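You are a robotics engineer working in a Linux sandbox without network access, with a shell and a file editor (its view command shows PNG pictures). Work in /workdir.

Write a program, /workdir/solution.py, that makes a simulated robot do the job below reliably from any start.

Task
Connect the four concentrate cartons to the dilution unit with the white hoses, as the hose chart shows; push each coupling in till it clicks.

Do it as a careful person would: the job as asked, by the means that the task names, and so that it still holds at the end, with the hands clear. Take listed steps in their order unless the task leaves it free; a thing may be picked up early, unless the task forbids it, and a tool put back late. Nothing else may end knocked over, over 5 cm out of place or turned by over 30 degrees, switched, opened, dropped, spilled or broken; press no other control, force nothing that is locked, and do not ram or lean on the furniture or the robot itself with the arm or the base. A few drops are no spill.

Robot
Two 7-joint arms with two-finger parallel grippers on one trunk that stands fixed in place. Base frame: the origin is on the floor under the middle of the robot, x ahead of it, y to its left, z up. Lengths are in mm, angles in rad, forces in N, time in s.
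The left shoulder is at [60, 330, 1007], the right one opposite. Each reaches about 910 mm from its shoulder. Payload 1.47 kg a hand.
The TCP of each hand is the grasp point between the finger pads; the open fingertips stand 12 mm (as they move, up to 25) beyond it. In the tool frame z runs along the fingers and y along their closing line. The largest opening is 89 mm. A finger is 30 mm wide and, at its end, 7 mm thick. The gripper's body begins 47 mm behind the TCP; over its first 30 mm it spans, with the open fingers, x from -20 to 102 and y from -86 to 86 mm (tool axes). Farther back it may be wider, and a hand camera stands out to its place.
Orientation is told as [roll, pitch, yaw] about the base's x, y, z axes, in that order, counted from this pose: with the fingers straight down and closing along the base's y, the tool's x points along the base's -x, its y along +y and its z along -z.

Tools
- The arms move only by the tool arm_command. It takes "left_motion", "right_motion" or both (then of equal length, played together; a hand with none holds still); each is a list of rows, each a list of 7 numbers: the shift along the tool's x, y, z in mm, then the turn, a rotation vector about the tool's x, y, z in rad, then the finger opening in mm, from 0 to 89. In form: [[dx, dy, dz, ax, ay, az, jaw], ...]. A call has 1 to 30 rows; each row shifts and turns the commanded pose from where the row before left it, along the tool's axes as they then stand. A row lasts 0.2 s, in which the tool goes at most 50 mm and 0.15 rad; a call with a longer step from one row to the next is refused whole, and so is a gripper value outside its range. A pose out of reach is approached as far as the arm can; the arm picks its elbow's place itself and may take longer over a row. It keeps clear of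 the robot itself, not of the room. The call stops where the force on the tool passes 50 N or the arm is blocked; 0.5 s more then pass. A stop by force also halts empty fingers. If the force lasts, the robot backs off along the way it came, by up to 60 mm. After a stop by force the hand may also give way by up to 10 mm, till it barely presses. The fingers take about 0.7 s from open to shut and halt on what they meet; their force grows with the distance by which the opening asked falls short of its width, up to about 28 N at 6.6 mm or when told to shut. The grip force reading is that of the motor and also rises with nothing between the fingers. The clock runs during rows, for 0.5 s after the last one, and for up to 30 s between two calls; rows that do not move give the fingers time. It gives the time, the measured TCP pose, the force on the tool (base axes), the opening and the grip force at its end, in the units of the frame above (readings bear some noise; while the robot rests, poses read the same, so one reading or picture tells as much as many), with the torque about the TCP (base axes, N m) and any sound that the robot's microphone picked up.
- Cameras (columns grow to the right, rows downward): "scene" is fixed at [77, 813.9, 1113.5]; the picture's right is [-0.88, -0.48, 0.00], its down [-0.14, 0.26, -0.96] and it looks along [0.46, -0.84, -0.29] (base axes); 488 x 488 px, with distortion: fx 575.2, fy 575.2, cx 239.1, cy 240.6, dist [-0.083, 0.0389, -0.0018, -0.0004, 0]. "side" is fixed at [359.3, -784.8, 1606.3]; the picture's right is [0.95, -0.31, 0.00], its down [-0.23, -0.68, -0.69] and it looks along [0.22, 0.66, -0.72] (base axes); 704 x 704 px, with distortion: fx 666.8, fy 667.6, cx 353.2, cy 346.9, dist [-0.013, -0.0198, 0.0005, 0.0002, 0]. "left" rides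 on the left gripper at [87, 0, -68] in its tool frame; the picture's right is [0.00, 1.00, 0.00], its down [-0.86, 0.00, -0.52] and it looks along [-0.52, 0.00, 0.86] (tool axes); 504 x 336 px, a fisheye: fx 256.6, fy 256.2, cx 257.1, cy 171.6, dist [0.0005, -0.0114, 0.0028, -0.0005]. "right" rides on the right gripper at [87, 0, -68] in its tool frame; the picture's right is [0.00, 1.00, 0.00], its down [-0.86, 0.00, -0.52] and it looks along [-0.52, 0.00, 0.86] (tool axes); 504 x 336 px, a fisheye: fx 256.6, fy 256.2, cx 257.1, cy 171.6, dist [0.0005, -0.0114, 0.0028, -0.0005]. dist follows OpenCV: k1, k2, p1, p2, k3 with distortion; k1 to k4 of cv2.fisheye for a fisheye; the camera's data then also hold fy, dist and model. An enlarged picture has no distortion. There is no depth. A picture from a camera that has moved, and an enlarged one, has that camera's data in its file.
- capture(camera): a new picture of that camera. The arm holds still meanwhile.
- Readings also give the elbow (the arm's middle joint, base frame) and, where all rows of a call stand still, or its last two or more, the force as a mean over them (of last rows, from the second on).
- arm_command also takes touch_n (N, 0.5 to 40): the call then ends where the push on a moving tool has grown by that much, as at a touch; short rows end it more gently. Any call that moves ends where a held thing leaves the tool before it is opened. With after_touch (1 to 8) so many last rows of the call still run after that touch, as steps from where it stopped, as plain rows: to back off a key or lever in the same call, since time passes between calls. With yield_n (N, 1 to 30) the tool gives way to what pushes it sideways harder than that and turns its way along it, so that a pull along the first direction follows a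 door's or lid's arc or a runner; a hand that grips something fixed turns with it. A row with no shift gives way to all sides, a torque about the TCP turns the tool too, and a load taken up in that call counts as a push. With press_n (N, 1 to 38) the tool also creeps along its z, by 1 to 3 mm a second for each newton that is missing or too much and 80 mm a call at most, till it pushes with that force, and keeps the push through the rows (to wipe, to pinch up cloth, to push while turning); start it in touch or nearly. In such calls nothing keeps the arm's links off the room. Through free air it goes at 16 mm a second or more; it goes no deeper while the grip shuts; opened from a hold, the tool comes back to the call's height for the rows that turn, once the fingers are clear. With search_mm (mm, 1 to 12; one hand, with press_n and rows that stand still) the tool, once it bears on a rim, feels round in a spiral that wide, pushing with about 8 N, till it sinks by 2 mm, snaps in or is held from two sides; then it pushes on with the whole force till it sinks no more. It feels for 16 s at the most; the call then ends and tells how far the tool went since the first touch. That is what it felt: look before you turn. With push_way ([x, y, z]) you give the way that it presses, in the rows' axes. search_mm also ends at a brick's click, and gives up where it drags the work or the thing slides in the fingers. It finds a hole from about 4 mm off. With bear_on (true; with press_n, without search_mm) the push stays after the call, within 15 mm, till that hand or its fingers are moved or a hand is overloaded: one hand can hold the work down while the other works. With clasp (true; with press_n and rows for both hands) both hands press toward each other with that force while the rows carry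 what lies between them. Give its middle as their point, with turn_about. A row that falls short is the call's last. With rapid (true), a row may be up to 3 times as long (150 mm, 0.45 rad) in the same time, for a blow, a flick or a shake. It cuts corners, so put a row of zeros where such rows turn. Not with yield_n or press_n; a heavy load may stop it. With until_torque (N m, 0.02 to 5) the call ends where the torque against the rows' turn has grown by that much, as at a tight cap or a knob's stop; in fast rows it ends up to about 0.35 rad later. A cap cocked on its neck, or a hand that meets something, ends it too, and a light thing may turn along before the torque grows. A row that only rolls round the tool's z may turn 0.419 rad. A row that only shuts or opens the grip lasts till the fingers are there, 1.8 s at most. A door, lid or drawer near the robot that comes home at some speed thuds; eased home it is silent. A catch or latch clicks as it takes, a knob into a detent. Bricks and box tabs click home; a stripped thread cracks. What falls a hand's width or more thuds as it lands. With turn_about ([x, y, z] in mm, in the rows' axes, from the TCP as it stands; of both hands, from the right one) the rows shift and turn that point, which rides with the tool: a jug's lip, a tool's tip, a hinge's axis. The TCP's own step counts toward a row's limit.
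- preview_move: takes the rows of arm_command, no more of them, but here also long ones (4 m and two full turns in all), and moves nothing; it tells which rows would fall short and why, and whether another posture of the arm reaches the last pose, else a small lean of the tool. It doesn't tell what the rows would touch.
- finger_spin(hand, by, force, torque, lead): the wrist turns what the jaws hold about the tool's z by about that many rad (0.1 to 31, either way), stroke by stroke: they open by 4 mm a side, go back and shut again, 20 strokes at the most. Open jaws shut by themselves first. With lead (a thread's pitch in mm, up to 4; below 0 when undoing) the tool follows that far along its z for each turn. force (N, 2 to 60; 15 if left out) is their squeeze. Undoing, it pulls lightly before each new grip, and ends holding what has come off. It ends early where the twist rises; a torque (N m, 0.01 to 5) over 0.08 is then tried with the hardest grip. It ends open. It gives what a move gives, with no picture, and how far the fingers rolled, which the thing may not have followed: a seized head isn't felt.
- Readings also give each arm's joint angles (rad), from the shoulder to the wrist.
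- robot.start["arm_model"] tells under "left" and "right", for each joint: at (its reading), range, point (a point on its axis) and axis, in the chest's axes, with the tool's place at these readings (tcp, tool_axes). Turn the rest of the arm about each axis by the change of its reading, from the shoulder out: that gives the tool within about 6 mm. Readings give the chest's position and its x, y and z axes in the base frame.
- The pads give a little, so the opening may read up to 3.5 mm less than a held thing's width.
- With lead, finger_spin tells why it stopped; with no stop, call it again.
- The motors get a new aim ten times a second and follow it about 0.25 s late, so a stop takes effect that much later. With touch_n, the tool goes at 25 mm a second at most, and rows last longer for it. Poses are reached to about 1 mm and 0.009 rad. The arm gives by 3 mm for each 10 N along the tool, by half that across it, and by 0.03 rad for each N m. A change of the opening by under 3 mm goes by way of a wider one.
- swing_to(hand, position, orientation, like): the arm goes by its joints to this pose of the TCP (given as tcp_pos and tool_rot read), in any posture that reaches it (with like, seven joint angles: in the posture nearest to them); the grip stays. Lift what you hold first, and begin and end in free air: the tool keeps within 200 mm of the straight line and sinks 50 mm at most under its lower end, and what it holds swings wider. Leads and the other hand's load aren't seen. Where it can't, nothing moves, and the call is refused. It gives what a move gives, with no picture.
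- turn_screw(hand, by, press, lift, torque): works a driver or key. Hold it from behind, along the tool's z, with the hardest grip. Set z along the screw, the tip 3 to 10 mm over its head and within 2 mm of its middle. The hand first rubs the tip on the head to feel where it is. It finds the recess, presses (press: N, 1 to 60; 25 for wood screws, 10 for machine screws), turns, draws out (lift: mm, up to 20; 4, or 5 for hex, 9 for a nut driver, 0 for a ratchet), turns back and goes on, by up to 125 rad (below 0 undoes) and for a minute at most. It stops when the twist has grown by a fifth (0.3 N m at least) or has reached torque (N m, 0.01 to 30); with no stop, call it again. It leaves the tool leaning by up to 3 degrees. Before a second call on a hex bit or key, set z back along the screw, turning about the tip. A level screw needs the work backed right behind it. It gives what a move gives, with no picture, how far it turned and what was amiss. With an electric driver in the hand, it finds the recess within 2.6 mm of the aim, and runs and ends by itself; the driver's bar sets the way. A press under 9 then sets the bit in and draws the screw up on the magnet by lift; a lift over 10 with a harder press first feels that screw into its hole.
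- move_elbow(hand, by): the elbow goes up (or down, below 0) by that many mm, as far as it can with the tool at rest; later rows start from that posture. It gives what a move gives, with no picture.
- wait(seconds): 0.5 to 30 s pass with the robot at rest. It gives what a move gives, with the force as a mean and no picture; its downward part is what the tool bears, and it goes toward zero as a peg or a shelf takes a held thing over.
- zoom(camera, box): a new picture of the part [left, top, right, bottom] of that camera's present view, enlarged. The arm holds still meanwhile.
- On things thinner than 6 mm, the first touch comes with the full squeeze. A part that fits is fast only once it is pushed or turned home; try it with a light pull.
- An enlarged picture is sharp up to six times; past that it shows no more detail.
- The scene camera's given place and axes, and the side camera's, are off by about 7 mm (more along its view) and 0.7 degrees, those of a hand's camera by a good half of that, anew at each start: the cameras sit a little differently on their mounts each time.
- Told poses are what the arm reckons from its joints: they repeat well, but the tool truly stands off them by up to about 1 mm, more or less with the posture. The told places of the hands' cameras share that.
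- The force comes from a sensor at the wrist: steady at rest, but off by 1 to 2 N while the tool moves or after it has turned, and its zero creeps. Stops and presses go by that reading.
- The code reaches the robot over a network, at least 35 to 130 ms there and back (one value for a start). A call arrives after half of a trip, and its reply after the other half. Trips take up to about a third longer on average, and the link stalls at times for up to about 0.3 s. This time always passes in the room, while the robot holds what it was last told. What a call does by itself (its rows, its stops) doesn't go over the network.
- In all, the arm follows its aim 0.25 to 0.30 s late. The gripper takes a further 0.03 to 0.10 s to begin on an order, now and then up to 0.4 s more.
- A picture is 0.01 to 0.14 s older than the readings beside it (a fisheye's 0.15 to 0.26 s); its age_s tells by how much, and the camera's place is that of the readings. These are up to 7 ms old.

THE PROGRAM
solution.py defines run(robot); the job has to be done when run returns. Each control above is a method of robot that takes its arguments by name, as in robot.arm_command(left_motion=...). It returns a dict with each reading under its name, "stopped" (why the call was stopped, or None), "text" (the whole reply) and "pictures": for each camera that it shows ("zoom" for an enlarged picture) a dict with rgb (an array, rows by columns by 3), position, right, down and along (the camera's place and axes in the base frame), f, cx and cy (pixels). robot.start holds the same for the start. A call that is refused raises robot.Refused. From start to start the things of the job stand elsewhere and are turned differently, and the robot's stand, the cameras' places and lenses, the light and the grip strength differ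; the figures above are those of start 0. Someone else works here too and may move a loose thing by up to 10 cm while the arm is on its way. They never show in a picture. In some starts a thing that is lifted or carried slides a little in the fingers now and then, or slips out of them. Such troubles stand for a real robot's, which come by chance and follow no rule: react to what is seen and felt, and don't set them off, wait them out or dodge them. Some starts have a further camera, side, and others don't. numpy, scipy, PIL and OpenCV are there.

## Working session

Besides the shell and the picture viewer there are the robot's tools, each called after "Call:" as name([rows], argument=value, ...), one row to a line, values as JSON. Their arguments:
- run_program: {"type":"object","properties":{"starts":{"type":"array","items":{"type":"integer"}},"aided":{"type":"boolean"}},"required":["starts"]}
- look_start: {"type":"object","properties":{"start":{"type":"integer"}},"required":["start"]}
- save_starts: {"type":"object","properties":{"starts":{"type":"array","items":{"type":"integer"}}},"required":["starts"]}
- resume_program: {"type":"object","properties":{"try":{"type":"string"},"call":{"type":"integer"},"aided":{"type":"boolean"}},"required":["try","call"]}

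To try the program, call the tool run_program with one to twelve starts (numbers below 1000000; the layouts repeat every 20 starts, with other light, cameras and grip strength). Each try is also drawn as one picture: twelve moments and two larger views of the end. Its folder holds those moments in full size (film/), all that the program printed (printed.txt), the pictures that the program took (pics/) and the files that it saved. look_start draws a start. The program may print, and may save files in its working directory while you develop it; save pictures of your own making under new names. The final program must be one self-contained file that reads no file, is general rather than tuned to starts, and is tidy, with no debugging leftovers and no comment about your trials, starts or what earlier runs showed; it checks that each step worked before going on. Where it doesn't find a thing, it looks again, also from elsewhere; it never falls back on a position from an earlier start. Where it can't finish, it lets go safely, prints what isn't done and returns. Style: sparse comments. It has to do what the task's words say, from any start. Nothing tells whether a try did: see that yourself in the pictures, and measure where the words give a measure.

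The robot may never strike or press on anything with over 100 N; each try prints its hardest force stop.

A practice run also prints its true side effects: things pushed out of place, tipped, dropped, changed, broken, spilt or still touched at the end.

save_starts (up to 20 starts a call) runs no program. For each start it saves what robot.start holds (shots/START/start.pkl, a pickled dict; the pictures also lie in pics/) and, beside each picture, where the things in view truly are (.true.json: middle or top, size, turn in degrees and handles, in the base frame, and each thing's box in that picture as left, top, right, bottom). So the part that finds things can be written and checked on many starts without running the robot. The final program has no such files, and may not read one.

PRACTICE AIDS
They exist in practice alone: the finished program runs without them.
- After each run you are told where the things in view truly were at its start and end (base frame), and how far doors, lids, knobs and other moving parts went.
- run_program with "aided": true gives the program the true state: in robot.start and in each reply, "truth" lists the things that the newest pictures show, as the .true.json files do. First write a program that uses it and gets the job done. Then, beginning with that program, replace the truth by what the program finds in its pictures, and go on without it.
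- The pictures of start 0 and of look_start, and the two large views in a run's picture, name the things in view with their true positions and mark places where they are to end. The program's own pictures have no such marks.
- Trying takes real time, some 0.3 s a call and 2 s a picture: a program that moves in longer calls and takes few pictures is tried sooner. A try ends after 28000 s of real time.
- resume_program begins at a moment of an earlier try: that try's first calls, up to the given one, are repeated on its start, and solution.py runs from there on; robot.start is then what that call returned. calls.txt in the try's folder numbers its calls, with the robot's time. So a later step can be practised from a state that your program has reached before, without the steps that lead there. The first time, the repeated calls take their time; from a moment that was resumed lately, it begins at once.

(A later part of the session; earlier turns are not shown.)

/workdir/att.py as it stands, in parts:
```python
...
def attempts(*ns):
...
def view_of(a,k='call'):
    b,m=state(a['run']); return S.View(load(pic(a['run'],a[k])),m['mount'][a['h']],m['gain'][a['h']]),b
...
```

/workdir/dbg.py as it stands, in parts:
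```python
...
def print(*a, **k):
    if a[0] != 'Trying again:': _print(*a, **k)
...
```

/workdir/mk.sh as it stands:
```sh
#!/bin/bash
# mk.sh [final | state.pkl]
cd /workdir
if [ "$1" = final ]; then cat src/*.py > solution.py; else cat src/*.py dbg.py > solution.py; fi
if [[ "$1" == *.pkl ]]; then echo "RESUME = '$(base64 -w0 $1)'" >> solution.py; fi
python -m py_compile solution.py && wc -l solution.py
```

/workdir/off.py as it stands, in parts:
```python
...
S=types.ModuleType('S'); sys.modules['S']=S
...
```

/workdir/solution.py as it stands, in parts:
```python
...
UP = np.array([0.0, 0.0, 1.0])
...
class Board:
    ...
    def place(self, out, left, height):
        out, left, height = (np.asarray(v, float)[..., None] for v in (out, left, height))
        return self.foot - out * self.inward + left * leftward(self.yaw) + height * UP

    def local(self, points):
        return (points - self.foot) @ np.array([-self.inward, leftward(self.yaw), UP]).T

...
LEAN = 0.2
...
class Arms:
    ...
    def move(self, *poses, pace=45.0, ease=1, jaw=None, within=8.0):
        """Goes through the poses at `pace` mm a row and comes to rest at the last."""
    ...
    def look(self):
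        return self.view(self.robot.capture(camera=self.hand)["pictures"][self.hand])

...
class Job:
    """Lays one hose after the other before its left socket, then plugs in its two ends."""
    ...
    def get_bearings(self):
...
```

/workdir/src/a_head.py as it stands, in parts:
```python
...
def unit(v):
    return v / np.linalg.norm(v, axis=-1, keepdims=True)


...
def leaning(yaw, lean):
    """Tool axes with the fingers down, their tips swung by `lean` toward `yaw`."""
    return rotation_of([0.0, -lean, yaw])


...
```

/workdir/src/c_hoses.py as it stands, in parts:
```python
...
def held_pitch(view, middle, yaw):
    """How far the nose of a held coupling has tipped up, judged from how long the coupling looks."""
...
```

```bash
cd /workdir && cat src/b_board.py dbg.py sm.py lg.sh pic.py m.py off.py att.py ins.py; ls runs
```

```text
# ---------------------------------------------------------------- board and chart

@dataclass
class Board:
    """The sockets' face: its middle at table height and the way that couplings go in."""
    foot: np.ndarray
    yaw: float

    @property
    def inward(self):
        return heading(self.yaw)

    @property
    def table(self):
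        return self.foot[2]

    def place(self, out, left, height):
        out, left, height = (np.asarray(v, float)[..., None] for v in (out, left, height))
        return self.foot - out * self.inward + left * leftward(self.yaw) + height * UP

    def local(self, points):
        return (points - self.foot) @ np.array([-self.inward, leftward(self.yaw), UP]).T

    def socket(self, index):
        return self.place(0, SOCKETS[index], SOCKET_HEIGHT)


def ring_candidates(view):
    """Pixels that are dark, with a bright ring round them and dark again outside."""
    pale = np.log(blur(view.rgb.min(axis=2).astype(np.float32), 0.5) + 12)
    best = np.zeros_like(pale)
    size = pale.shape[::-1]

    def around(radius, squash):
        return np.array([cv2.warpAffine(pale, np.float32([[1, 0, radius * np.cos(a)],
                                                          [0, 1, radius * squash * np.sin(a)]]), size)
                         for a in np.arange(12) * np.pi / 6])

    for radius, squash in itertools.product((2.8, 3.5, 4.5, 6.0, 8.0), (0.65, 0.9)):
        ring = around(radius, squash).min(axis=0)
        outside = np.sort(around(2.1 * radius, squash), axis=0)[-3]
        best = np.maximum(best, ring - np.maximum(pale, outside))
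    rows, cols = np.nonzero((best == cv2.dilate(best, disc(5))) & (best > 0.12))
    order = np.argsort(-best[rows, cols])[:20]
    return np.stack([cols[order], rows[order]], axis=1).astype(float)


def find_board(view):
    """Matches the level row of sockets to the rings in a picture; None if it isn't there."""
    pixels = ring_candidates(view)
    rays = view.rays(pixels)
    slopes = [ray / -ray[2] for ray in rays if ray[2] < -0.15]
    best, best_score = None, 4.5
    for a, b in itertools.permutations(slopes, 2):
        yaw = np.arctan2(b[0] - a[0], a[1] - b[1])
        if abs(yaw) > 0.8:
            continue
        for i, j in itertools.combinations(range(8), 2):
            drop = (SOCKETS[i] - SOCKETS[j]) / np.linalg.norm(a - b)
            if j - i < 4 or not 60 < drop < 650:
                continue
            board = Board(view.position + drop * a - SOCKETS[i] * leftward(yaw) - SOCKET_HEIGHT * UP, yaw)
            misses = cKDTree(pixels).query(view.project(board.socket(slice(None))))[0]
            score = np.exp(-(misses / 3.5) ** 2).sum()
            if score > best_score:
                best, best_score = board, score
    return best


def spot_rings(view, board, slack, likeness=0.85):
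    """The pixel of each free socket that shows within `slack` mm of where it is expected."""
    step = 0.5
    span = np.arange(-15, 15.1, step)
    radius = np.hypot(*np.meshgrid(span, span))
    pattern = blur(((radius > HOLE_RADIUS) & (radius < RING_RADIUS)).astype(np.float32), 1.2)
    across, upward = np.meshgrid(*[np.arange(-15 - slack, 15.1 + slack, step)] * 2)
    found = {}
    for index, left in enumerate(SOCKETS):
        sight = unit(board.socket(index) - view.position)
        if not view.sees(board.socket(index), 12) or sight @ board.inward < 0.45:
            continue
        patch = view.sample(board.place(0, left + across, SOCKET_HEIGHT + upward)).min(axis=2)
        match = cv2.matchTemplate(patch, pattern, cv2.TM_CCOEFF_NORMED)
        row, col = np.unravel_index(match.argmax(), match.shape)
        if match.max() < likeness or min(row, col) < 1 or max(row, col) > len(match) - 2:
            continue
        shift = [step * (at + 0.5 * (a - c) / (a - 2 * b + c)) - slack for at, (a, b, c) in
                 ((col, match[row, col - 1:col + 2]), (row, match[row - 1:row + 2, col]))]
        found[index] = view.project(board.place(0, left + shift[0], SOCKET_HEIGHT + shift[1]))
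    return found


def fit_mount(sightings, board, trust):
    """Fits a camera's mount to (picture, rings) pairs; `trust` holds the board's x, y, z and yaw."""
    spread = np.array([4.0, 4.0, 6.0, 0.008, 0.008, 0.008])

    def misses(x):
        guess = Board(x[6:9], x[9])
        parts = [(View(picture, x[:6]).project(guess.socket(list(rings))) - list(rings.values())).ravel()
                 for picture, rings in sightings if rings]
        return np.concatenate(parts + [np.r_[0.4 / spread, trust] * (x - first)])

    first = np.r_[np.zeros(6), board.foot, board.yaw]
    fit = least_squares(misses, first, loss="soft_l1", f_scale=0.5, x_scale=np.r_[spread, 4, 4, 4, 0.01])
    return fit.x[:6], Board(fit.x[6:9], fit.x[9]), np.sqrt(np.mean(fit.fun ** 2))


def white_gain(view, board, rings):
    """Channel gains that make the inlets' white rings grey."""
    turn = np.linspace(0, 2 * np.pi, 24)
    circle = 8 * (np.cos(turn)[:, None] * leftward(board.yaw) + np.sin(turn)[:, None] * UP)
    middles = view.on_plane(list(rings.values()), board.foot, board.inward)
    white = np.median(view.sample(middles[:, None] + circle), axis=(0, 1))
    return white[0] / white


def hue_and_saturation(rgb):
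    hsv = cv2.cvtColor(rgb.astype(np.float32), cv2.COLOR_RGB2HSV)
    return np.radians(hsv[..., 0]), hsv[..., 1] * hsv[..., 2] / (hsv[..., 2] + 12)


def read_chart(view, board):
    """(carton, inlet) pairs: the chart's coloured tabs stand in a row over the inlets' letters."""
    across, height = np.meshgrid(np.arange(-25, 26, 2.0), np.arange(70, 140, 2.0))
    colours = [np.median(view.sample(board.place(0, SOCKETS[i] + across, height)), axis=(0, 1)) for i in CARTONS]
    carton_hues = hue_and_saturation(np.array([colours]))[0][0]
    across, height = np.meshgrid(np.arange(450, -450, -1.5), np.arange(165, 420, 1.5))
    hue, saturation = hue_and_saturation(view.sample(board.place(-90, across, height)))
    offs = np.abs(wrap(hue[..., None] - carton_hues))
    blobs = []
    for k in range(4):
        mask = (saturation > 0.4) & (offs.argmin(axis=2) == k) & (offs[..., k] < 0.45)
        mask = cv2.morphologyEx(mask.astype(np.uint8), cv2.MORPH_CLOSE, disc(4))
        _, _, stats, middles = cv2.connectedComponentsWithStats(mask)
        largest = 1 + np.argsort(-stats[1:, 4])[:5]
        blobs.append([np.r_[middles[i], stats[i, 2]] for i in largest if stats[i, 4] > 80])
    best, least = None, 0.35
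    for tabs in map(np.array, itertools.product(*blobs)):
        order = np.argsort(tabs[:, 0])
        gaps = np.diff(tabs[order, :2], axis=0)
        pitch = gaps[:, 0].mean() + 1e-6
        uneven = max(np.abs(gaps - gaps.mean(axis=0)).max(), np.abs(tabs[:, 2] - 0.92 * pitch).max()) / pitch
        if uneven < least:
            best, least = [(CARTONS[k], inlet) for k, inlet in zip(order, INLETS)], uneven
    return best




# ---- development harness
import pickle, base64, time, traceback
RESUME = None
np.set_printoptions(precision=1, suppress=True, linewidth=200)
_LOG = open('log.txt', 'w', buffering=1)
_J = [None]
class _Count:
    def __init__(s, r): s.r = r; s.n = 0
    def __getattr__(s, k):
        v = getattr(s.r, k)
        if k in ('Refused', 'start'): return v
        def f(**a):
            s.n += 1
            r = v(**a)
            if k == 'arm_command':
                h = 'left' if 'left_motion' in a else 'right'
                o = {x: y for x, y in a.items() if 'motion' not in x and x != 'push_way'}
                if o or r['stopped'] or r.get('heard'):
                    b = _J[0].board
                    log('    cmd', h[0], o, b.local(np.array(r[h + '_tcp_pos'])) if b else '', 'F', r[h + '_wrist_force'], 'w', r[h + '_width'], r.get('heard', ''), str(r['stopped'])[:70])
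            if 'out of reach' in r['text'] or k == 'move_elbow': log('    REACH', k, [l for l in r['text'].split('\n') if 'reach' in l][0][-95:])
            return r
        return f
def log(*a):
    j = _J[0]
    print(f"[{j.arms.robot.n} {j.arms.state['time_s']:.0f}s]", *a, file=_LOG)
def _wrap(name, before=None, after=None):
    f = getattr(Job, name)
    def g(s, *a, **k):
        if before: before(s, *a)
        try: r = f(s, *a, **k)
        except Exception as e:
            if not getattr(e, 'seen', 0): log('  !!', name, repr(e)[:200]); e.seen = 1
            raise
        if after: after(s, r, *a)
        return r
    setattr(Job, name, g)
def _state(s, *a):
    d = {k: v for k, v in s.__dict__.items() if k not in ('arms', 'mishaps', 'board')}
    pickle.dump((d, (s.board.foot, s.board.yaw), {k: getattr(s.arms, k) for k in ('hand', 'jaw', 'mount', 'gain')}), open(f'state_{s.arms.robot.n}.pkl', 'wb'))
    log('STEP', a, sorted(s.plugged))
_th = trace_hoses
def trace_hoses(view, board, C, low, high):
    _th(view, board, C, low, high)
    im = view.sample(level_grid(low, high, board.table + 4, 1.)[:490, :540]).clip(0, 255).astype(np.uint8)
    for k, c in enumerate(C):
        col = [(255,0,0),(0,255,0),(0,128,255),(255,0,255),(0,255,255),(255,255,0),(0,0,255),(128,0,255)][min(k, C.index(c.mate)) % 8] if c.mate in C else (0, 0, 0)
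        for p in c.leg: cv2.circle(im, tuple(int(round(x)) for x in (p - low)[1::-1]), 1, col, -1)
        cv2.line(im, *[tuple(int(round(x)) for x in (p - low)[1::-1]) for p in c.along([-15, 25])], (0, 0, 255) if c.is_right else (255, 255, 255), 1)
    cv2.imwrite(f'sv_{_J[0].arms.robot.n:03d}.png', im[::-1, ::-1, ::-1])
def _cs(s, c): return '(%.0f,%.0f,%.0f° %.2f %s)' % (*s.board.local(c.middle)[:2], np.degrees(wrap(c.yaw - s.board.yaw)), c.score, {True: 'R', False: 'L', None: '?'}[c.is_right])
_wrap('start_hose', _state); _wrap('finish_hose', _state)
_wrap('survey', None, lambda s, r, left, *a: log('  survey', s.arms.hand[0], round(left), *[_cs(s, c) for c in sorted(r, key=lambda c: c.middle[1])]))
_wrap('pick', lambda s, g: log('  pick', s.arms.hand[0], _cs(s, g.coupling), g.setback, g.gaps, 'INW' * s.arms.inward), lambda s, r, g: log('    held', s.arms.width, s.board.local(s.arms.position)))
_wrap('aim', lambda s, g: setattr(g, 'old', (g.point, g.yaw)), lambda s, r, g: log('    aim', g.point - g.old[0], round(np.degrees(g.yaw - g.old[1]), 1)))
_wrap('plug', lambda s, g, i: log('  plug', i)); _wrap('let_go', lambda s: log('  let_go', s.board.local(s.arms.position), s.arms.width))
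_wrap('shift', lambda s, o, *a: log('  shift', [(round(a[1]), a[2]) for a in o[:1]]))
_wrap('sight_socket', None, lambda s, r, i: log('    ring', np.round(r - SOCKETS[i], 1)))
_wrap('calibrate', None, lambda s, r, *a: log('calib', r.foot, round(r.yaw, 3), s.arms.mount[s.arms.hand] * [1, 1, 1, 1e3, 1e3, 1e3]))
_init, _gb, _run = Job.__init__, Job.get_bearings, run
def _i(s, r): _J[0] = s; _init(s, r)
def _g(s):
    if not RESUME: return _gb(s)
    d, b, a = pickle.loads(base64.b64decode(RESUME)); s.__dict__.update(d); s.board = Board(*b); s.arms.__dict__.update(a)
_cn = Job.connect
Job.connect = lambda s, a, b: b in s.plugged or _cn(s, a, b)
_print = print
def print(*a, **k):
    if a[0] != 'Trying again:': _print(*a, **k)
Job.__init__, Job.get_bearings = _i, _g
def run(robot):
    _run(_Count(robot)); log('END', sorted(_J[0].plugged)); print('plugged', len(_J[0].plugged))
import sys,glob,re
for d in sorted(glob.glob(f'runs/{int(sys.argv[1]):03d}_*'),key=lambda d:int(d.split('start')[1])):
    L=open(d+'/log.txt').read().split('\n'); o=[]
    for l in L:
        n=l[1:].split(' ')[0]
        if ' shift ' in l and '!!' not in l: o.append('H' if '355' in l else 'd')
        elif ' pick ' in l and '!!' not in l: o[-1]+=(l.split('pick ')[1][0] if o[-1] in 'Hd' else '')+('t' if float(l.split(') ')[1].split()[0])>20 else '')+('i' if 'INW' in l else '')
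        elif ' plug ' in l and '!!' not in l: o.append('P'+l[-1])
        elif 'press_n' in l: o[-1]+='s'
        elif 'REACH' in l: o.append('REACH@'+n)
        elif '!!' in l: o.append('!'+('slip' if 'left the tool' in l else l.split('(',1)[1][5:34])+'@'+n)
        if 'thud' in l: o.append('thud@'+n)
    print(d.split('_')[1],L[-2].split(']')[0][1:],'snaps',sum(' snap ' in l for l in L),'|',' '.join(o))
grep -v -e "touch_n': 3}" -e "  held " -e let_go -e " aim " runs/$1/log.txt | sed 's/stopped in row.*changed by.*/touch/; s/  */ /g' | cut -c1-${2:-230}
import sys,glob,os
def pic(run,call):
    R='runs/'+run; P=sorted(glob.glob(R+'/pics/*.png'),key=lambda p:int(os.path.basename(p).split('_')[0])); P=[p for p in P if '/000_' not in p]
    n=sum(1 for l in open(R+'/calls.txt') if l.split()[0].isdigit() and int(l.split()[0])<=int(call) and l.split()[-1] in('capture','zoom'))
    return P[n-1]
if __name__=='__main__': print(pic(*sys.argv[1:]))
import sys,cv2,numpy as np,os
# usage: m.py cols width files...
cols=int(sys.argv[1]); W=int(sys.argv[2]); ims=[]
for f in sys.argv[3:]:
    im=cv2.imread(f); im=cv2.resize(im,(W,int(im.shape[0]*W/im.shape[1])),interpolation=cv2.INTER_AREA if im.shape[1]>W else cv2.INTER_CUBIC)
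    cv2.putText(im,os.path.basename(f)[:-4],(4,16),0,0.5,(0,255,255),1); ims.append(im)
rows=[]
for j in range(0,len(ims),cols):
    r=ims[j:j+cols]; H=max(i.shape[0] for i in r)
    r=[np.pad(i,((0,H-i.shape[0]),(0,0),(0,0))) for i in r]
    while len(r)<cols: r.append(r[0]*0)
    rows.append(np.hstack(r))
cv2.imwrite('/workdir/v/m.png',np.vstack(rows))
# offline replay of surveys
import glob,re,pickle,json,cv2,numpy as np,time,sys,types
from pic import pic
S=types.ModuleType('S'); sys.modules['S']=S
exec(''.join(open(f).read() for f in sorted(glob.glob('/workdir/src/*.py'))),S.__dict__)
def load(f):
    d=json.load(open(f[:-4]+'.json')); d['rgb']=cv2.imread(f)[:,:,::-1].copy(); return d
def state(run):
    d,b,a=pickle.load(open(glob.glob(f'runs/{run}/state_*.pkl')[0],'rb')); return S.Board(*b),a
def surveys(run):
    return [(int(m[1]),m[2],float(m[3]),l.count('(')) for l in open(f'runs/{run}/log.txt') if (m:=re.match(r'\[(\d+) \d+s\]\s+survey (\w) (-?\d+)',l))]
def draw(view,board,C,low,high):
    im = view.sample(S.level_grid(low, high, board.table + 4, 1.)[:490, :540]).clip(0, 255).astype(np.uint8)
    for k, c in enumerate(C):
        col = [(255,0,0),(0,255,0),(0,128,255),(255,0,255),(0,255,255),(255,255,0),(0,0,255),(128,0,255)][min(k, C.index(c.mate)) % 8] if c.mate in C else (0, 0, 0)
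        for p in c.leg: cv2.circle(im, tuple(int(round(x)) for x in (p - low)[1::-1]), 1, col, -1)
        cv2.line(im, *[tuple(int(round(x)) for x in (p - low)[1::-1]) for p in c.along([-15, 25])], (0, 0, 255) if c.is_right else (255, 255, 255), 1)
    return im[::-1, ::-1, ::-1].copy()
def get(run,call):
    board,a=state(run); _,h,left,_=[s for s in surveys(run) if s[0]==call][0]; h={'l':'left','r':'right'}[h]
    wide,near=[S.View(load(pic(run,c)),a['mount'][h],a['gain'][h]) for c in (call-1,call)]
    region=S.corners(board.place(155,left,0),np.array([245,270,0]))
    pl=S.orange_places(wide,board,region[0],region[-1])
    return wide,board,S.find_couplings(near,board,pl.min(0)-45,pl.max(0)+45),region[0],region[-1]
if __name__=='__main__':
    ims=[]
    for s in sys.argv[1:]:
        run,call=s.split(':'); a=get(run,int(call)); t=time.time(); S.trace_hoses(*a); print(s,round(time.time()-t,1))
        im=draw(*a)[70:440]; cv2.putText(im,s,(3,14),0,.5,(0,255,255)); ims.append(im)
    while len(ims)%3: ims.append(ims[0]*0)
    cv2.imwrite('v/m.png',np.vstack([np.hstack(ims[i:i+3]) for i in range(0,len(ims),3)]))
from off import *
num=lambda s:np.array(re.findall(r'-?\d+\.?\d*',s),float)
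def attempts(*ns):
  A=[]
  for n in ns:
    for f in sorted(glob.glob(f'runs/{int(n):03d}_*/log.txt')):
      a=None
      for l in open(f):
        c=int(l[1:].split()[0])
        if 'STEP' in l: a=None
        if re.search(r'\]\s+plug \d',l): a=dict(run=f.split('/')[1],i=int(l.split()[-1]),P=[],ok=0)
        elif a is None or '!!' in l: continue
        elif "n': 17" in l or 'press_n' in l:
            a['P'].append(num(l.split('}')[1])[:3]-[a['sb'],S.SOCKETS[a['i']]+a['ring'],a['held'][3]+47.5]); a['ok']='snap' in l
            if len(a['P'])==1: A.append(a)
        elif ' pick ' in l: a['at']=num(l.split('(')[1])[:3]; a['sb']=float(l.split(') ')[1].split()[0]); a['h']={'l':'left','r':'right'}[l.split('pick ')[1][0]]
        elif ' aim ' in l: a['aim']=c
        elif ' held ' in l: a['held']=num(l.split('held')[1])
        elif ' ring ' in l: a['ring']=float(l.split()[-1]); a['call']=c
  return A
def view_of(a,k='call'):
    b,m=state(a['run']); return S.View(load(pic(a['run'],a[k])),m['mount'][a['h']],m['gain'][a['h']]),b
if __name__=='__main__':
    A=attempts(15,17); print(len(A))
    bad=[a for a in A if len(a['P'])>2]; mid=[a for a in A if len(a['P'])==2][::3][:14]; good=[a for a in A if len(a['P'])==1][::5][:14]
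    rows=[]
    for G in (bad,mid,good):
        ims=[]
        for a in G[:14]:
            v,b=view_of(a); im=cv2.resize(v.picture['rgb'][170:300,228:292,::-1],None,fx=2,fy=2,interpolation=cv2.INTER_CUBIC); im=(255*(im/255)**.7).astype(np.uint8)
            cv2.putText(im,f"{a['run'][9:]} P{a['i']} {a['P'][0][2]:.0f} {a['P'][-1][2]:.0f}",(1,12),0,.42,(0,255,255)); ims.append(im)
        while len(ims)<14: ims.append(ims[0]*0)
        rows.append(np.hstack(ims))
    cv2.imwrite('v/m.png',np.vstack(rows))
import glob,re,sys,numpy as np
SO=[262,166,78,26,-26,-78,-166,-262]
num=lambda s:np.array(re.findall(r'-?\d+\.?\d*',s),float)
rows=[]
for n in sys.argv[1:]:
  for f in sorted(glob.glob(f'runs/{int(n):03d}_*/log.txt')):
    i=None
    for l in open(f):
        if re.search(r'\]\s+plug \d',l): i=int(l.split()[-1]); kk=0
        elif ' pick ' in l and '!!' not in l: yaw=num(l.split('(')[1])[2]; sb=float(l.split(') ')[1].split()[0])
        elif ' held ' in l and 'cmd' not in l: h=num(l.split('held')[1])
        elif ' ring ' in l: r=float(l.split()[-1])
        elif "n': 17" in l or 'press_n' in l:
            kk+=1; p=num(l.split('}')[1])[:3]
            if 'snap' in l: rows.append((i,kk,r,p[1]-SO[i]-r,p[2]-h[3]-47.5,p[0]-sb,h[0],h[3],yaw))
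R=np.array(rows); np.set_printoptions(precision=1,suppress=True,linewidth=150)
print('idx tries ring dleft dz out w heldz yaw')
for name,m in (('first plain',np.isin(R[:,0],(5,2,1,0))&(R[:,1]==1)),('second plain',~np.isin(R[:,0],(5,2,1,0))&(R[:,1]==1)),('first search',np.isin(R[:,0],(5,2,1,0))&(R[:,1]>1)),('second search',~np.isin(R[:,0],(5,2,1,0))&(R[:,1]>1))):
    print(name,m.sum(),R[m].mean(0),R[m].std(0))
print(R[R[:,1]>2])
002_start0
003_start0
004_start0
005_start0
006_start1
006_start10
006_start11
006_start12
006_start13
006_start15
006_start17
006_start18
006_start2
006_start5
006_start6
006_start7
007_start0
008_start0
008_start12
008_start17
009_start17
010_start0
010_start12
010_start17
011_start12
012_start0
013_start12
014_start10
014_start12
014_start15
014_start17
014_start18
014_start3
014_start5
014_start7
015_start10
015_start12
015_start17
015_start18
015_start3
015_start5
015_start7
016_start3
017_start21
017_start22
017_start24
017_start26
017_start28
017_start29
017_start31
017_start33
018_start24
018_start33
018_start5
019_start29
```

View /workdir/start0/pics/000_side.png

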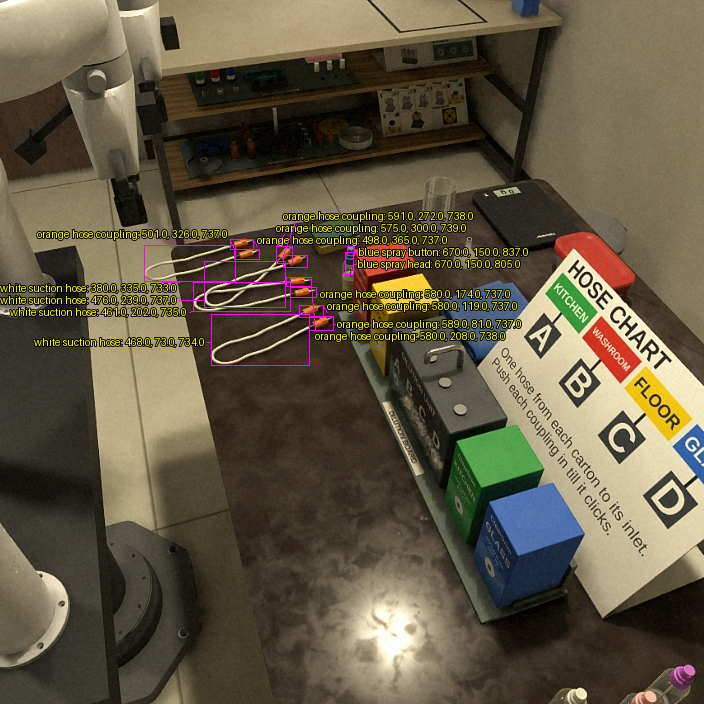

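```bash
cd /workdir && ls runs/017_start24/ | head -80 | tr '\n' ' '; ls runs/017_start24/film; grep -A1 "STEP (0, 3)\|STEP (1, 4)" runs/01[457]_*/log.txt | grep survey | sed 's/runs.//; s/.log.txt//; s/  */ /g' | awk '{k=$1; sub(/-.*/,"",k); key=k" "$5; if(!(key in s)){s[key]=1; print}}' | cut -c1-120
```

```text
calls.txt film film.png log.txt pics printed.txt solution.py state_104.pkl state_125.pkl state_144.pkl state_161.pkl state_179.pkl state_198.pkl state_218.pkl state_238.pkl state_257.pkl state_278.pkl state_294.pkl state_31.pkl state_311.pkl state_327.pkl state_344.pkl state_360.pkl state_364.pkl state_383.pkl state_399.pkl state_417.pkl state_435.pkl state_451.pkl state_467.pkl state_484.pkl state_50.pkl state_500.pkl state_516.pkl state_533.pkl state_550.pkl state_567.pkl state_583.pkl state_600.pkl state_616.pkl state_633.pkl state_649.pkl state_665.pkl state_67.pkl state_682.pkl state_85.pkl sv_036.png sv_055.png sv_073.png sv_090.png sv_109.png sv_131.png sv_148.png sv_166.png sv_183.png sv_203.png sv_224.png sv_243.png sv_262.png sv_266.png sv_282.png sv_298.png sv_315.png sv_332.png sv_348.png sv_364.png sv_369.png sv_387.png sv_403.png sv_422.png sv_439.png sv_455.png sv_472.png sv_488.png sv_504.png sv_521.png sv_537.png sv_554.png sv_571.png sv_588.png 00_0s.png
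01_33s.png
02_75s.png
03_120s.png
04_171s.png
05_242s.png
06_300s.png
07_430s.png
08_590s.png
09_728s.png
10_853s.png
11_975s.png
014_start15-[318 461s] survey r 156 (51,106,-11° 0.88 ?)
014_start15-[376 549s] survey r 258 (51,210,-7° 0.87 ?)
014_start18-[190 285s] survey r 156 (56,99,-13° 0.88 ?)
014_start18-[202 297s] survey r 139 (55,100,-12° 0.87 ?)
014_start5-[337 470s] survey r 162 (50,116,-5° 0.85 ?)
014_start5-[351 487s] survey r 131 (38,100,-22° 0.84 ?)
014_start5-[369 509s] survey r 140
014_start7-[307 416s] survey r 158 (54,100,-13° 0.85 ?) (-53,412,23° 0.85 R) (-37,449,25° 0.86 L)
015_start10-[208 304s] survey r 153 (49,147,17° 0.86 ?)
015_start10-[303 440s] survey r 245 (49,208,-10° 0.88 ?)
015_start12-[267 380s] survey r 148 (52,124,-0° 0.88 ?)
015_start12-[360 514s] survey r 242 (52,219,-0° 0.87 ?)
015_start17-[499 526s] survey r 155 (49,161,20° 0.81 ?)
015_start17-[590 657s] survey r 245 (49,209,-7° 0.86 ?)
015_start18-[195 289s] survey r 146 (51,108,-8° 0.86 ?)
015_start18-[253 374s] survey r 241 (51,215,-0° 0.85 ?)
015_start5-[340 474s] survey r 149 (52,125,2° 0.84 ?)
015_start5-[603 851s] survey r 246 (50,280,-24° 0.83 ?)
015_start7-[314 435s] survey r 143 (53,86,-25° 0.87 ?)
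015_start7-[390 551s] survey r 240 (55,211,-2° 0.87 ?)
017_start21-[267 435s] survey r 146 (43,111,-12° 0.83 ?)
017_start21-[328 548s] survey r 242 (53,219,-1° 0.85 ?)
017_start22-[213 339s] survey r 146 (51,108,-10° 0.88 ?)
017_start22-[376 709s] survey r 242 (49,214,-6° 0.87 ?)
017_start24-[262 425s] survey r 146
017_start26-[244 470s] survey r 146 (50,115,-5° 0.85 ?)
017_start28-[221 398s] survey r 146
017_start28-[352 582s] survey r 242 (50,217,-1° 0.88 ?)
017_start29-[192 312s] survey r 146 (51,120,-5° 0.85 ?)
017_start29-[465 688s] survey r 242 (51,209,-8° 0.86 ?)
017_start31-[291 517s] survey r 146 (50,133,-3° 0.87 ?)
017_start31-[381 663s] survey r 242 (49,215,-4° 0.87 ?)
017_start33-[301 576s] survey r 146 (51,111,-5° 0.81 ?)
017_start33-[361 670s] survey r 242 (51,214,-4° 0.83 ?)
```

```bash
cd /workdir && ./lg.sh 017_start26 150 | sed -n '/STEP (1, 4)/,$p' | head -24; echo; ./lg.sh 017_start29 150 | sed -n '/STEP (1, 4)/,$p' | head -16;  echo; ./lg.sh 017_start24 150 | sed -n '/STEP (1, 4)/,$p' | head -12; python m.py 3 600 runs/017_start24/film/07_430s.png runs/017_start24/sv_315.png runs/017_start24/film/08_590s.png
```

```text
[240 468s] STEP (1, 4) [1, 2, 5, 6, 7]
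[244 470s] survey r 146 (50,115,-5° 0.85 ?)
[245 470s] plug 4
[245 470s] pick r (50,115,-5° 0.85 ?) 8.0 [6.5 6.5] 
[252 480s] cmd r {} [ 75.6 55.7 100.9] F [0.0, -0.1, 0.0] w 0.0 stopped in row 8 (right hand): the held thing left the tool; the comma
[252 482s] !! plug Trouble('stopped in row 8 (right hand): the held thing left the tool; the commanded pose is now the measured one')
[254 484s] STEP (1, 4) [1, 2, 5, 6, 7]
[258 486s] survey r 146 (41,84,-30° 0.81 ?)
[258 486s] shift [(124, 14.0)]
[259 486s] pick r (41,84,-30° 0.81 ?) 45.5 [6.5 6.5] 
[270 505s] STEP (1, 4) [1, 2, 5, 6, 7]
[275 508s] survey r 146 (47,82,-31° 0.82 ?)
[275 508s] shift [(124, 14.0)]
[276 508s] pick r (47,82,-31° 0.82 ?) 45.5 [6.5 6.5] 
[287 526s] STEP (1, 4) [1, 2, 5, 6, 7]
[291 529s] survey r 146 (47,84,-31° 0.82 ?)
[291 529s] shift [(124, 14.0)]
[292 529s] pick r (47,84,-31° 0.82 ?) 45.5 [6.5 6.5] 
[303 547s] STEP (1, 4) [1, 2, 5, 6, 7]
[308 550s] survey r 146 (47,80,-32° 0.82 ?)
[308 550s] shift [(124, 14.0)]
[309 550s] pick r (47,80,-32° 0.82 ?) 45.5 [6.5 6.5] 
[321 570s] STEP (1, 4) [1, 2, 5, 6, 7]
[325 572s] survey r 146 (47,81,-32° 0.82 ?)

[187 308s] STEP (1, 4) [1, 2, 5, 6, 7]
[192 312s] survey r 146 (51,120,-5° 0.85 ?)
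[193 312s] plug 4
[193 312s] pick r (51,120,-5° 0.85 ?) 8.0 [6.5 6.5] 
[200 323s] cmd r {} [ 74.4 80.2 101.9] F [0.6, -2.0, 0.2] w 0.0 stopped in row 8 (right hand): the held thing left the tool; the comma
[200 325s] !! plug Trouble('stopped in row 8 (right hand): the held thing left the tool; the commanded pose is now the measured one')
[202 327s] STEP (1, 4) [1, 2, 5, 6, 7]
[206 329s] survey r 146 (30,113,-18° 0.83 ?)
[206 329s] shift [(124, 14.0)]
[207 329s] pick r (30,113,-18° 0.83 ?) 45.5 [6.5 6.5] 
[219 349s] STEP (1, 4) [1, 2, 5, 6, 7]
[223 351s] survey r 146 (43,94,-28° 0.85 ?)
[223 351s] shift [(124, 14.0)]
[224 351s] pick r (43,94,-28° 0.85 ?) 45.5 [6.5 6.5] 
[236 371s] STEP (1, 4) [1, 2, 5, 6, 7]
[240 374s] survey r 146 (49,88,-30° 0.87 ?)

[257 421s] STEP (1, 4) [1, 2, 5, 6, 7]
[262 425s] survey r 146
[266 427s] survey r 14 (39,177,52° 0.86 ?)
[266 427s] shift [(124, 14.0)]
[267 427s] pick r (39,177,52° 0.86 ?) 55.5 [6.5 3.1] 
[278 445s] STEP (1, 4) [1, 2, 5, 6, 7]
[282 447s] survey r 146 (75,80,-31° 0.84 ?)
[282 447s] shift [(124, 14.0)]
[283 447s] pick r (75,80,-31° 0.84 ?) 45.5 [6.5 6.5] 
[294 465s] STEP (1, 4) [1, 2, 5, 6, 7]
[298 468s] survey r 146 (57,87,-21° 0.84 ?)
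[298 468s] shift [(124, 14.0)]
```

View /workdir/v/m.png

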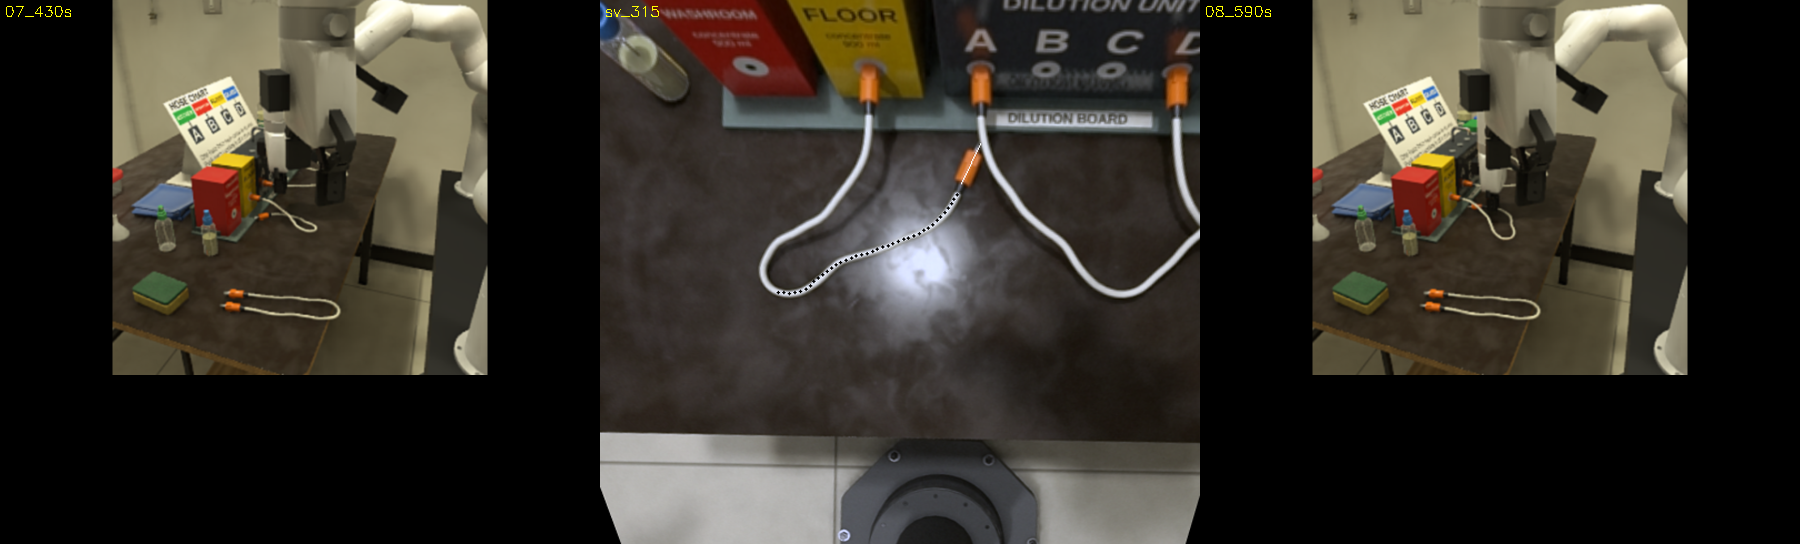

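```bash
cd /workdir && cat > pt.py <<'E'
from att import *
np.set_printoptions(precision=1,suppress=True,linewidth=200)
for a in attempts(*sys.argv[1:]):
    v,b=view_of(a)
    told=S.unit(np.array([v.picture[k] for k in ('right','down','along')],float))
    ax=S.leaning(b.yaw,S.LEAN); tcp=np.array(v.picture['position'])-ax@[87,0,-68]
    mid=tcp+(22.2*np.sin(S.LEAN)+a['sb'])*b.inward-(a['held'][3]-7.5)*S.UP
    p=S.held_pitch(v,mid,b.yaw)
    if abs(p)>0.06 or len(a['P'])>2 or not a['ok']: print(a['run'],a['call'],'P%d'%a['i'],a['at'],a['sb'],a['held'][[0,3]],'pitch %.2f'%p,*a['P'],a['ok'])
E
python pt.py 15 17
```

```text
015_start10 253 P4 [ 49. 102. -23.] 8.0 [14.7 28.7] pitch 0.09 [17.5 -1.3 -0.7] True
015_start12 308 P4 [ 49.  96. -29.] 13.0 [14.7 29. ] pitch 0.16 [20.6  0.  -2.6] [17.4 -0.4 -1.7] True
015_start17 454 P6 [ 48.  99. -21.] 13.0 [14.7 28.1] pitch 0.11 [19.1  0.3 -2.8] [14.4  0.  -0.9] True
015_start17 490 P1 [177. 309.  61.] 8.0 [14.7 28.5] pitch 0.07 [14.7 -1.  -0.6] True
015_start5 169 P7 [  50. -183.  -30.] 8.0 [15.3 29. ] pitch 0.10 [26.6  0.5 -0.6] [10.8 -3.8 -0.3] True
015_start5 245 P2 [159. 213.  53.] 8.0 [15.  29.3] pitch 0.27 [28.   0.6 -1.8] [12.7 -3.   0.9] True
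015_start5 330 P1 [147. 311.  51.] 8.0 [15. 29.] pitch 0.52 [29.   0.8 -3.2] [13.5 -2.7  0.3] True
015_start5 349 P4 [ 52. 125.   2.] 8.0 [15.  28.7] pitch 0.17 [26.6  0.1 -3.5] [ 9.9 -4.8  0.8] True
015_start7 381 P0 [159. 403.  54.] 8.0 [14.8 28.2] pitch 0.10 [17.8  1.4 -0.8] True
017_start21 83 P5 [172.  55.  60.] 8.0 [15.1 28.4] pitch 0.08 [16.3 -1.7 -0.9] True
017_start21 200 P6 [ 49.   3. -29.] 8.0 [14.8 28.6] pitch 0.12 [26.5  0.3 -1.4] [11.3 -3.1 -0.5] True
017_start21 259 P1 [125. 267.  38.] 8.0 [14.8 28.4] pitch 0.10 [21.  -0.9 -0.1] True
017_start21 276 P4 [ 43. 111. -12.] 8.0 [14.8 28.4] pitch 0.34 [29.1  0.6 -1.3] [20.5 -1.7 -3.8] [18.8 -2.8 -3.4] False
017_start22 147 P2 [126. 182.  38.] 8.0 [14.8 28.4] pitch 0.10 [15.8  0.8 -0.9] True
017_start22 224 P4 [ 51. 108. -10.] 8.0 [14.8 28.4] pitch 0.50 [16.2  0.1 -9.2] [14.7 -3.1  3. ] [13.2 -2.   8.7] False
017_start22 249 P4 [ 43. -25.   4.] 8.0 [14.8 28.4] pitch 0.46 [26.3  0.  -3.7] [16.7  5.  -8.7] [  9.4   1.2 -10.4] False
017_start22 273 P4 [ 56. -21.   0.] 8.0 [15.1 28.6] pitch 0.32 [25.9 -0.6 -5.2] [ 12.6  -7.3 -15.2] [  8.2  -7.3 -15.3] False
017_start22 300 P4 [ 57. -31.  -1.] 8.0 [15.1 28.4] pitch 0.33 [25.9 -0.4 -1.1] [20.   6.2 -0.6] [ 8.2 -0.7 -1. ] False
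017_start22 324 P4 [ 59. -21.   2.] 8.0 [15.1 28.3] pitch 0.29 [18.6 -1.1 -6.1] [16.1 -1.4 -3.1] [14.7 -3.2 -3.9] False
017_start24 175 P2 [109. 148.  26.] 8.0 [14.7 28.2] pitch 0.07 [17.8 -0.7  0. ] True
017_start24 192 P6 [ 41.  13. -17.] 13.0 [14.7 28.1] pitch 0.19 [25.1 -1.2 -5.2] [ 9.9 -1.5  0.5] True
017_start24 252 P1 [113. 326.  63.] 8.0 [14.7 28.2] pitch 0.06 [18.3  0.7 -0.8] True
017_start26 86 P7 [  50. -127.   -3.] 8.0 [14.8 28.3] pitch 0.03 [21.2  0.3 -7.2] [13.7 -5.7 -4.2] [ 7.8 -5.2 -0.8] False
017_start26 113 P7 [  44. -238.   11.] 8.0 [15.6 28.5] pitch 0.15 [15.1 -2.6 -2.5] [12.1 -3.5 -1.5] True
017_start26 233 P1 [101. 214.  17.] 8.0 [14.8 28.4] pitch 0.09 [20.4 -0.4 -2.4] [16.5 -4.9  5.9] [ 7.5 -2.3  4.6] True
017_start28 303 P4 [ 49.  97. -26.] 13.0 [14.9 28.6] pitch 0.10 [16.1  0.2 -1.5] True
017_start29 417 P4 [ 41.  98. -23.] 13.0 [14.8 28.4] pitch 0.09 [30.3  0.9 -1.6] [17.1 -2.  -2.4] True
017_start29 514 P3 [ 46. 191. -29.] 8.0 [14.8 28.7] pitch 0.10 [29.   0.3 -1. ] [15.  -1.3 -0.8] True
017_start31 174 P2 [107. 145.  35.] 8.0 [14.8 28.9] pitch 0.08 [19.1 -1.3 -2. ] [15.4 -2.7  6.3] [ 7.7 -2.4  4.8] True
017_start31 211 P6 [ 46.   3. -34.] 13.0 [14.8 28.7] pitch 0.10 [17.  -0.4 -1.2] True
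017_start33 88 P5 [ 94. -61.  12.] 8.0 [14.7 28.5] pitch 0.11 [14.9  0.7 -1.2] True
017_start33 211 P2 [126. 112.  51.] 8.0 [14.7 28.3] pitch 0.03 [27.1  0.4 -3.4] [16.4  2.5  0.7] [10.5  2.1  3.6] True
017_start33 245 P6 [ 42. 142.  25.] 13.0 [14.7 28.7] pitch 0.15 [19.1  1.3 -3.2] [16.6 -0.4  0.7] [ 9.1 -1.1  1.4] True
017_start33 289 P1 [216. 302.  70.] 8.0 [14.7 28.3] pitch 0.06 [15.8  0.8 -0.5] True
```

```bash
cd /workdir && sed -n 193,204p runs/017_start29/calls.txt; sed -n 246,256p runs/017_start26/calls.txt; ls runs/017_start29/pics | head -5; ls runs/017_start26/pics | head -5; grep -B1 "left the tool" runs/01[457]_*/log.txt | grep -v '!!' | sed 's/runs.//; s/.log.txt//; s/  */ /g' | cut -c1-110; grep -B5 "cmd.*left the tool" runs/01[457]_*/log.txt | grep " pick " | sed 's/runs.//; s/.log.txt//; s/  */ /g' | cut -c1-110
```

```text
193 313.5 s preview_move
194 316.0 s arm_command
195 316.1 s capture
196 318.0 s arm_command
197 320.5 s arm_command
198 321.6 s arm_command
199 322.6 s arm_command
200 324.7 s arm_command
201 325.8 s arm_command
202 326.8 s arm_command
203 329.1 s arm_command
204 329.2 s capture
246 473.1 s arm_command
247 473.1 s capture
248 474.9 s arm_command
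249 477.3 s arm_command
250 478.3 s arm_command
251 479.6 s arm_command
252 481.9 s arm_command
253 482.9 s arm_command
254 483.9 s arm_command
255 486.4 s arm_command
256 486.4 s capture
000_left.json
000_left.png
000_right.json
000_right.png
000_scene.json
000_left.json
000_left.png
000_right.json
000_right.png
000_scene.json
014_start15-[237 335s] plug 6
014_start15:[238 335s] cmd r {} [ 75.4 -62.2 100.8] F [0.1, -0.6, -0.3] w 0.0 stopped in row 9 (right hand): t
--
014_start5-[344 480s] plug 4
014_start5:[345 480s] cmd r {} [ 76.4 91.4 104. ] F [-0.7, 0.0, 0.0] w 0.0 stopped in row 7 (right hand): the 
--
015_start12-[274 390s] held 14.7 [ 64.8 121.1 28.6]
015_start12:[275 390s] cmd r {} [ 75.9 58.5 100.7] F [0.2, -0.5, -0.4] w 0.0 stopped in row 9 (right hand): th
--
015_start5-[574 811s] held 15.0 [129.1 285.7 29.1]
015_start5:[575 811s] cmd r {} [107. 310.3 101.7] F [0.0, 0.8, 0.0] w 0.0 stopped in row 9 (right hand): the h
--
017_start21-[166 286s] held 15.1 [69. 50.2 29.3]
017_start21:[167 286s] cmd r {} [ 81.6 -41.6 101. ] F [-0.2, -1.8, 0.2] w 0.0 stopped in row 11 (right hand): 
--
017_start24-[64 99s] held 14.7 [175.4 50.2 28.3]
017_start24:[65 99s] cmd r {} [108.8 17.1 98.2] F [-0.2, 0.6, 0.3] w 0.0 thud stopped in row 11 (right hand): 
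--
017_start26-[251 480s] held 14.8 [ 63.4 116.8 28.2]
017_start26:[252 480s] cmd r {} [ 75.6 55.7 100.9] F [0.0, -0.1, 0.0] w 0.0 stopped in row 8 (right hand): the
--
017_start29-[199 323s] held 14.8 [ 64.1 118.8 28.3]
017_start29:[200 323s] cmd r {} [ 74.4 80.2 101.9] F [0.6, -2.0, 0.2] w 0.0 stopped in row 8 (right hand): the
--
017_start29-[473 699s] held 14.8 [ 64.4 209.6 28.4]
017_start29:[474 699s] cmd r {} [ 75.1 177.6 100.4] F [0.2, -1.2, 0.2] w 0.0 stopped in row 7 (right hand): th
--
017_start31-[299 529s] held 14.8 [ 62.2 131.5 29.1]
017_start31:[300 529s] cmd r {} [ 76.7 61.3 101.7] F [0.1, -0.7, 0.1] w 0.0 stopped in row 9 (right hand): the
014_start15-[231 325s] pick r (50,-27,-35° 0.86 ?) 8.0 [6.5 6.5] 
014_start5-[338 470s] pick r (50,116,-5° 0.85 ?) 8.0 [6.5 6.5] 
015_start12-[268 380s] pick r (52,124,-0° 0.88 ?) 8.0 [6.5 6.5] 
015_start5-[567 799s] pick r (118,297,48° 0.86 L) 8.0 [6.5 6.5] 
017_start21-[159 275s] pick r (52,52,13° 0.86 ?) 13.0 [6.5 3.5] 
017_start24-[58 90s] pick r (165,59,56° 0.73 L) 8.0 [6.5 6.5] INW
017_start26-[245 470s] pick r (50,115,-5° 0.85 ?) 8.0 [6.5 6.5] 
017_start29-[193 312s] pick r (51,120,-5° 0.85 ?) 8.0 [6.5 6.5] 
017_start29-[466 688s] pick r (51,209,-8° 0.86 ?) 8.0 [6.5 6.5] 
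017_start31-[292 517s] pick r (50,133,-3° 0.87 ?) 8.0 [6.5 6.1] 
```

```bash
cd /workdir && ./mk.sh runs/017_start29/state_202.pkl && cat >> solution.py <<'E'
def _w(s):
    s.get_bearings(); arms,board=s.arms,s.board; arms.jaw=0
    axes=leaning(board.yaw,LEAN); out,left,height=board.local(arms.position); level=height+47.5
    for k,(o,l,h) in enumerate([(70,left,60),(76,left,level+25),(76,100,level+25),(76,80,level+25),(76,54,level+25),(76,0,level+25)]):
        arms.move((board.place(o,l,h),axes),pace=22)
        r=arms.robot.wait(seconds=0.5); v=arms.look(); cv2.imwrite(f'd_{k}.png',v.picture['rgb'][:,:,::-1])
        mid=arms.position+(22.2*np.sin(LEAN)+8)*board.inward-(height-7.5)*UP
        print(k,board.local(arms.position),r['right_wrist_force'],r['right_width'],round(held_pitch(v,mid,board.yaw),2))
Job.work=_w
E
```

```text
1229 solution.py
```

Call:
resume_program(try="017_start29", call=199)

```text
start 29: the program ran to its end; ended at 351 s after 26 calls; force stops 0; side effects: none; picture: runs/020_start29/film.png
truly, at the start (base frame, mm): white suction hose middle [410.0, 419.0, 734.0]; orange hose coupling middle [531.0, 417.0, 737.0], turned -100.0 degrees; orange hose coupling middle [524.0, 379.0, 737.0], turned -100.0 degrees; white suction hose middle [419.0, 314.0, 734.0]; orange hose coupling middle [539.0, 336.0, 737.0], turned -89.0 degrees; orange hose coupling middle [540.0, 297.0, 737.0], turned -89.0 degrees; white suction hose middle [413.0, 251.0, 734.0]; orange hose coupling middle [535.0, 253.0, 737.0], turned -98.0 degrees; orange hose coupling middle [529.0, 214.0, 737.0], turned -98.0 degrees; white suction hose middle [437.0, 144.0, 734.0]; orange hose coupling middle [555.0, 173.0, 737.0], turned -85.0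 degrees; orange hose coupling middle [558.0, 134.0, 737.0], turned -85.0 degrees; yellow concentrate carton middle [700.0, 6.0, 813.0], turned -90.0 degrees; dilution unit middle [700.0, -160.0, 834.0], turned -90.0 degrees
truly, at the end (base frame, mm): white suction hose middle [410.0, 419.0, 734.0]; orange hose coupling middle [531.0, 417.0, 737.0], turned -100.0 degrees; orange hose coupling middle [524.0, 379.0, 737.0], turned -100.0 degrees; white suction hose middle [510.0, -52.0, 757.0]; orange hose coupling middle [643.0, 6.0, 785.0], turned -90.0 degrees; orange hose coupling middle [573.0, -190.0, 741.0], turned -143.0 degrees; white suction hose middle [545.0, -204.0, 760.0]; orange hose coupling middle [643.0, -83.0, 786.0], turned -89.0 degrees; orange hose coupling middle [643.0, -326.0, 786.0], turned -92.0 degrees; white suction hose middle [535.0, -330.0, 760.0]; orange hose coupling middle [642.0, -238.0, 786.0], turned -89.0 degrees; orange hose coupling middle [643.0, -422.0, 786.0], turned -91.0 degrees; white spray button middle [662.0, -605.0, 839.0], slid to -0.0 (shut 0.0, open 5.0); white spray head middle [662.0, -605.0, 807.0], turned 70.0 degrees
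truly, parts that move: white spray button slides from 0 (shut) to 5 (open) mm: -0 at the start, -0 to -0 on the way, -0 at the end
0 [ 70.2 118.7  59.9] [0.0, -0.2, 0.0] 14.8 0.01
1 [ 75.6 119.2 100.6] [0.1, -0.2, -0.1] 14.8 0.01
2 [ 76.3  99.5 101.7] [0.1, 0.0, 0.2] 14.8 0.0
3 [ 76.1  80.1 100.4] [0.0, 0.0, 0.0] 14.8 0.03
4 [ 75.6  54.  101.4] [0.0, 0.2, 0.0] 14.8 0.02
5 [ 76.1  -0.3 101.1] [0.1, 0.0, 0.0] 14.8 0.01
Not connected: carton 2 and inlet C
Not connected: carton 1 and inlet B
plugged 5
```

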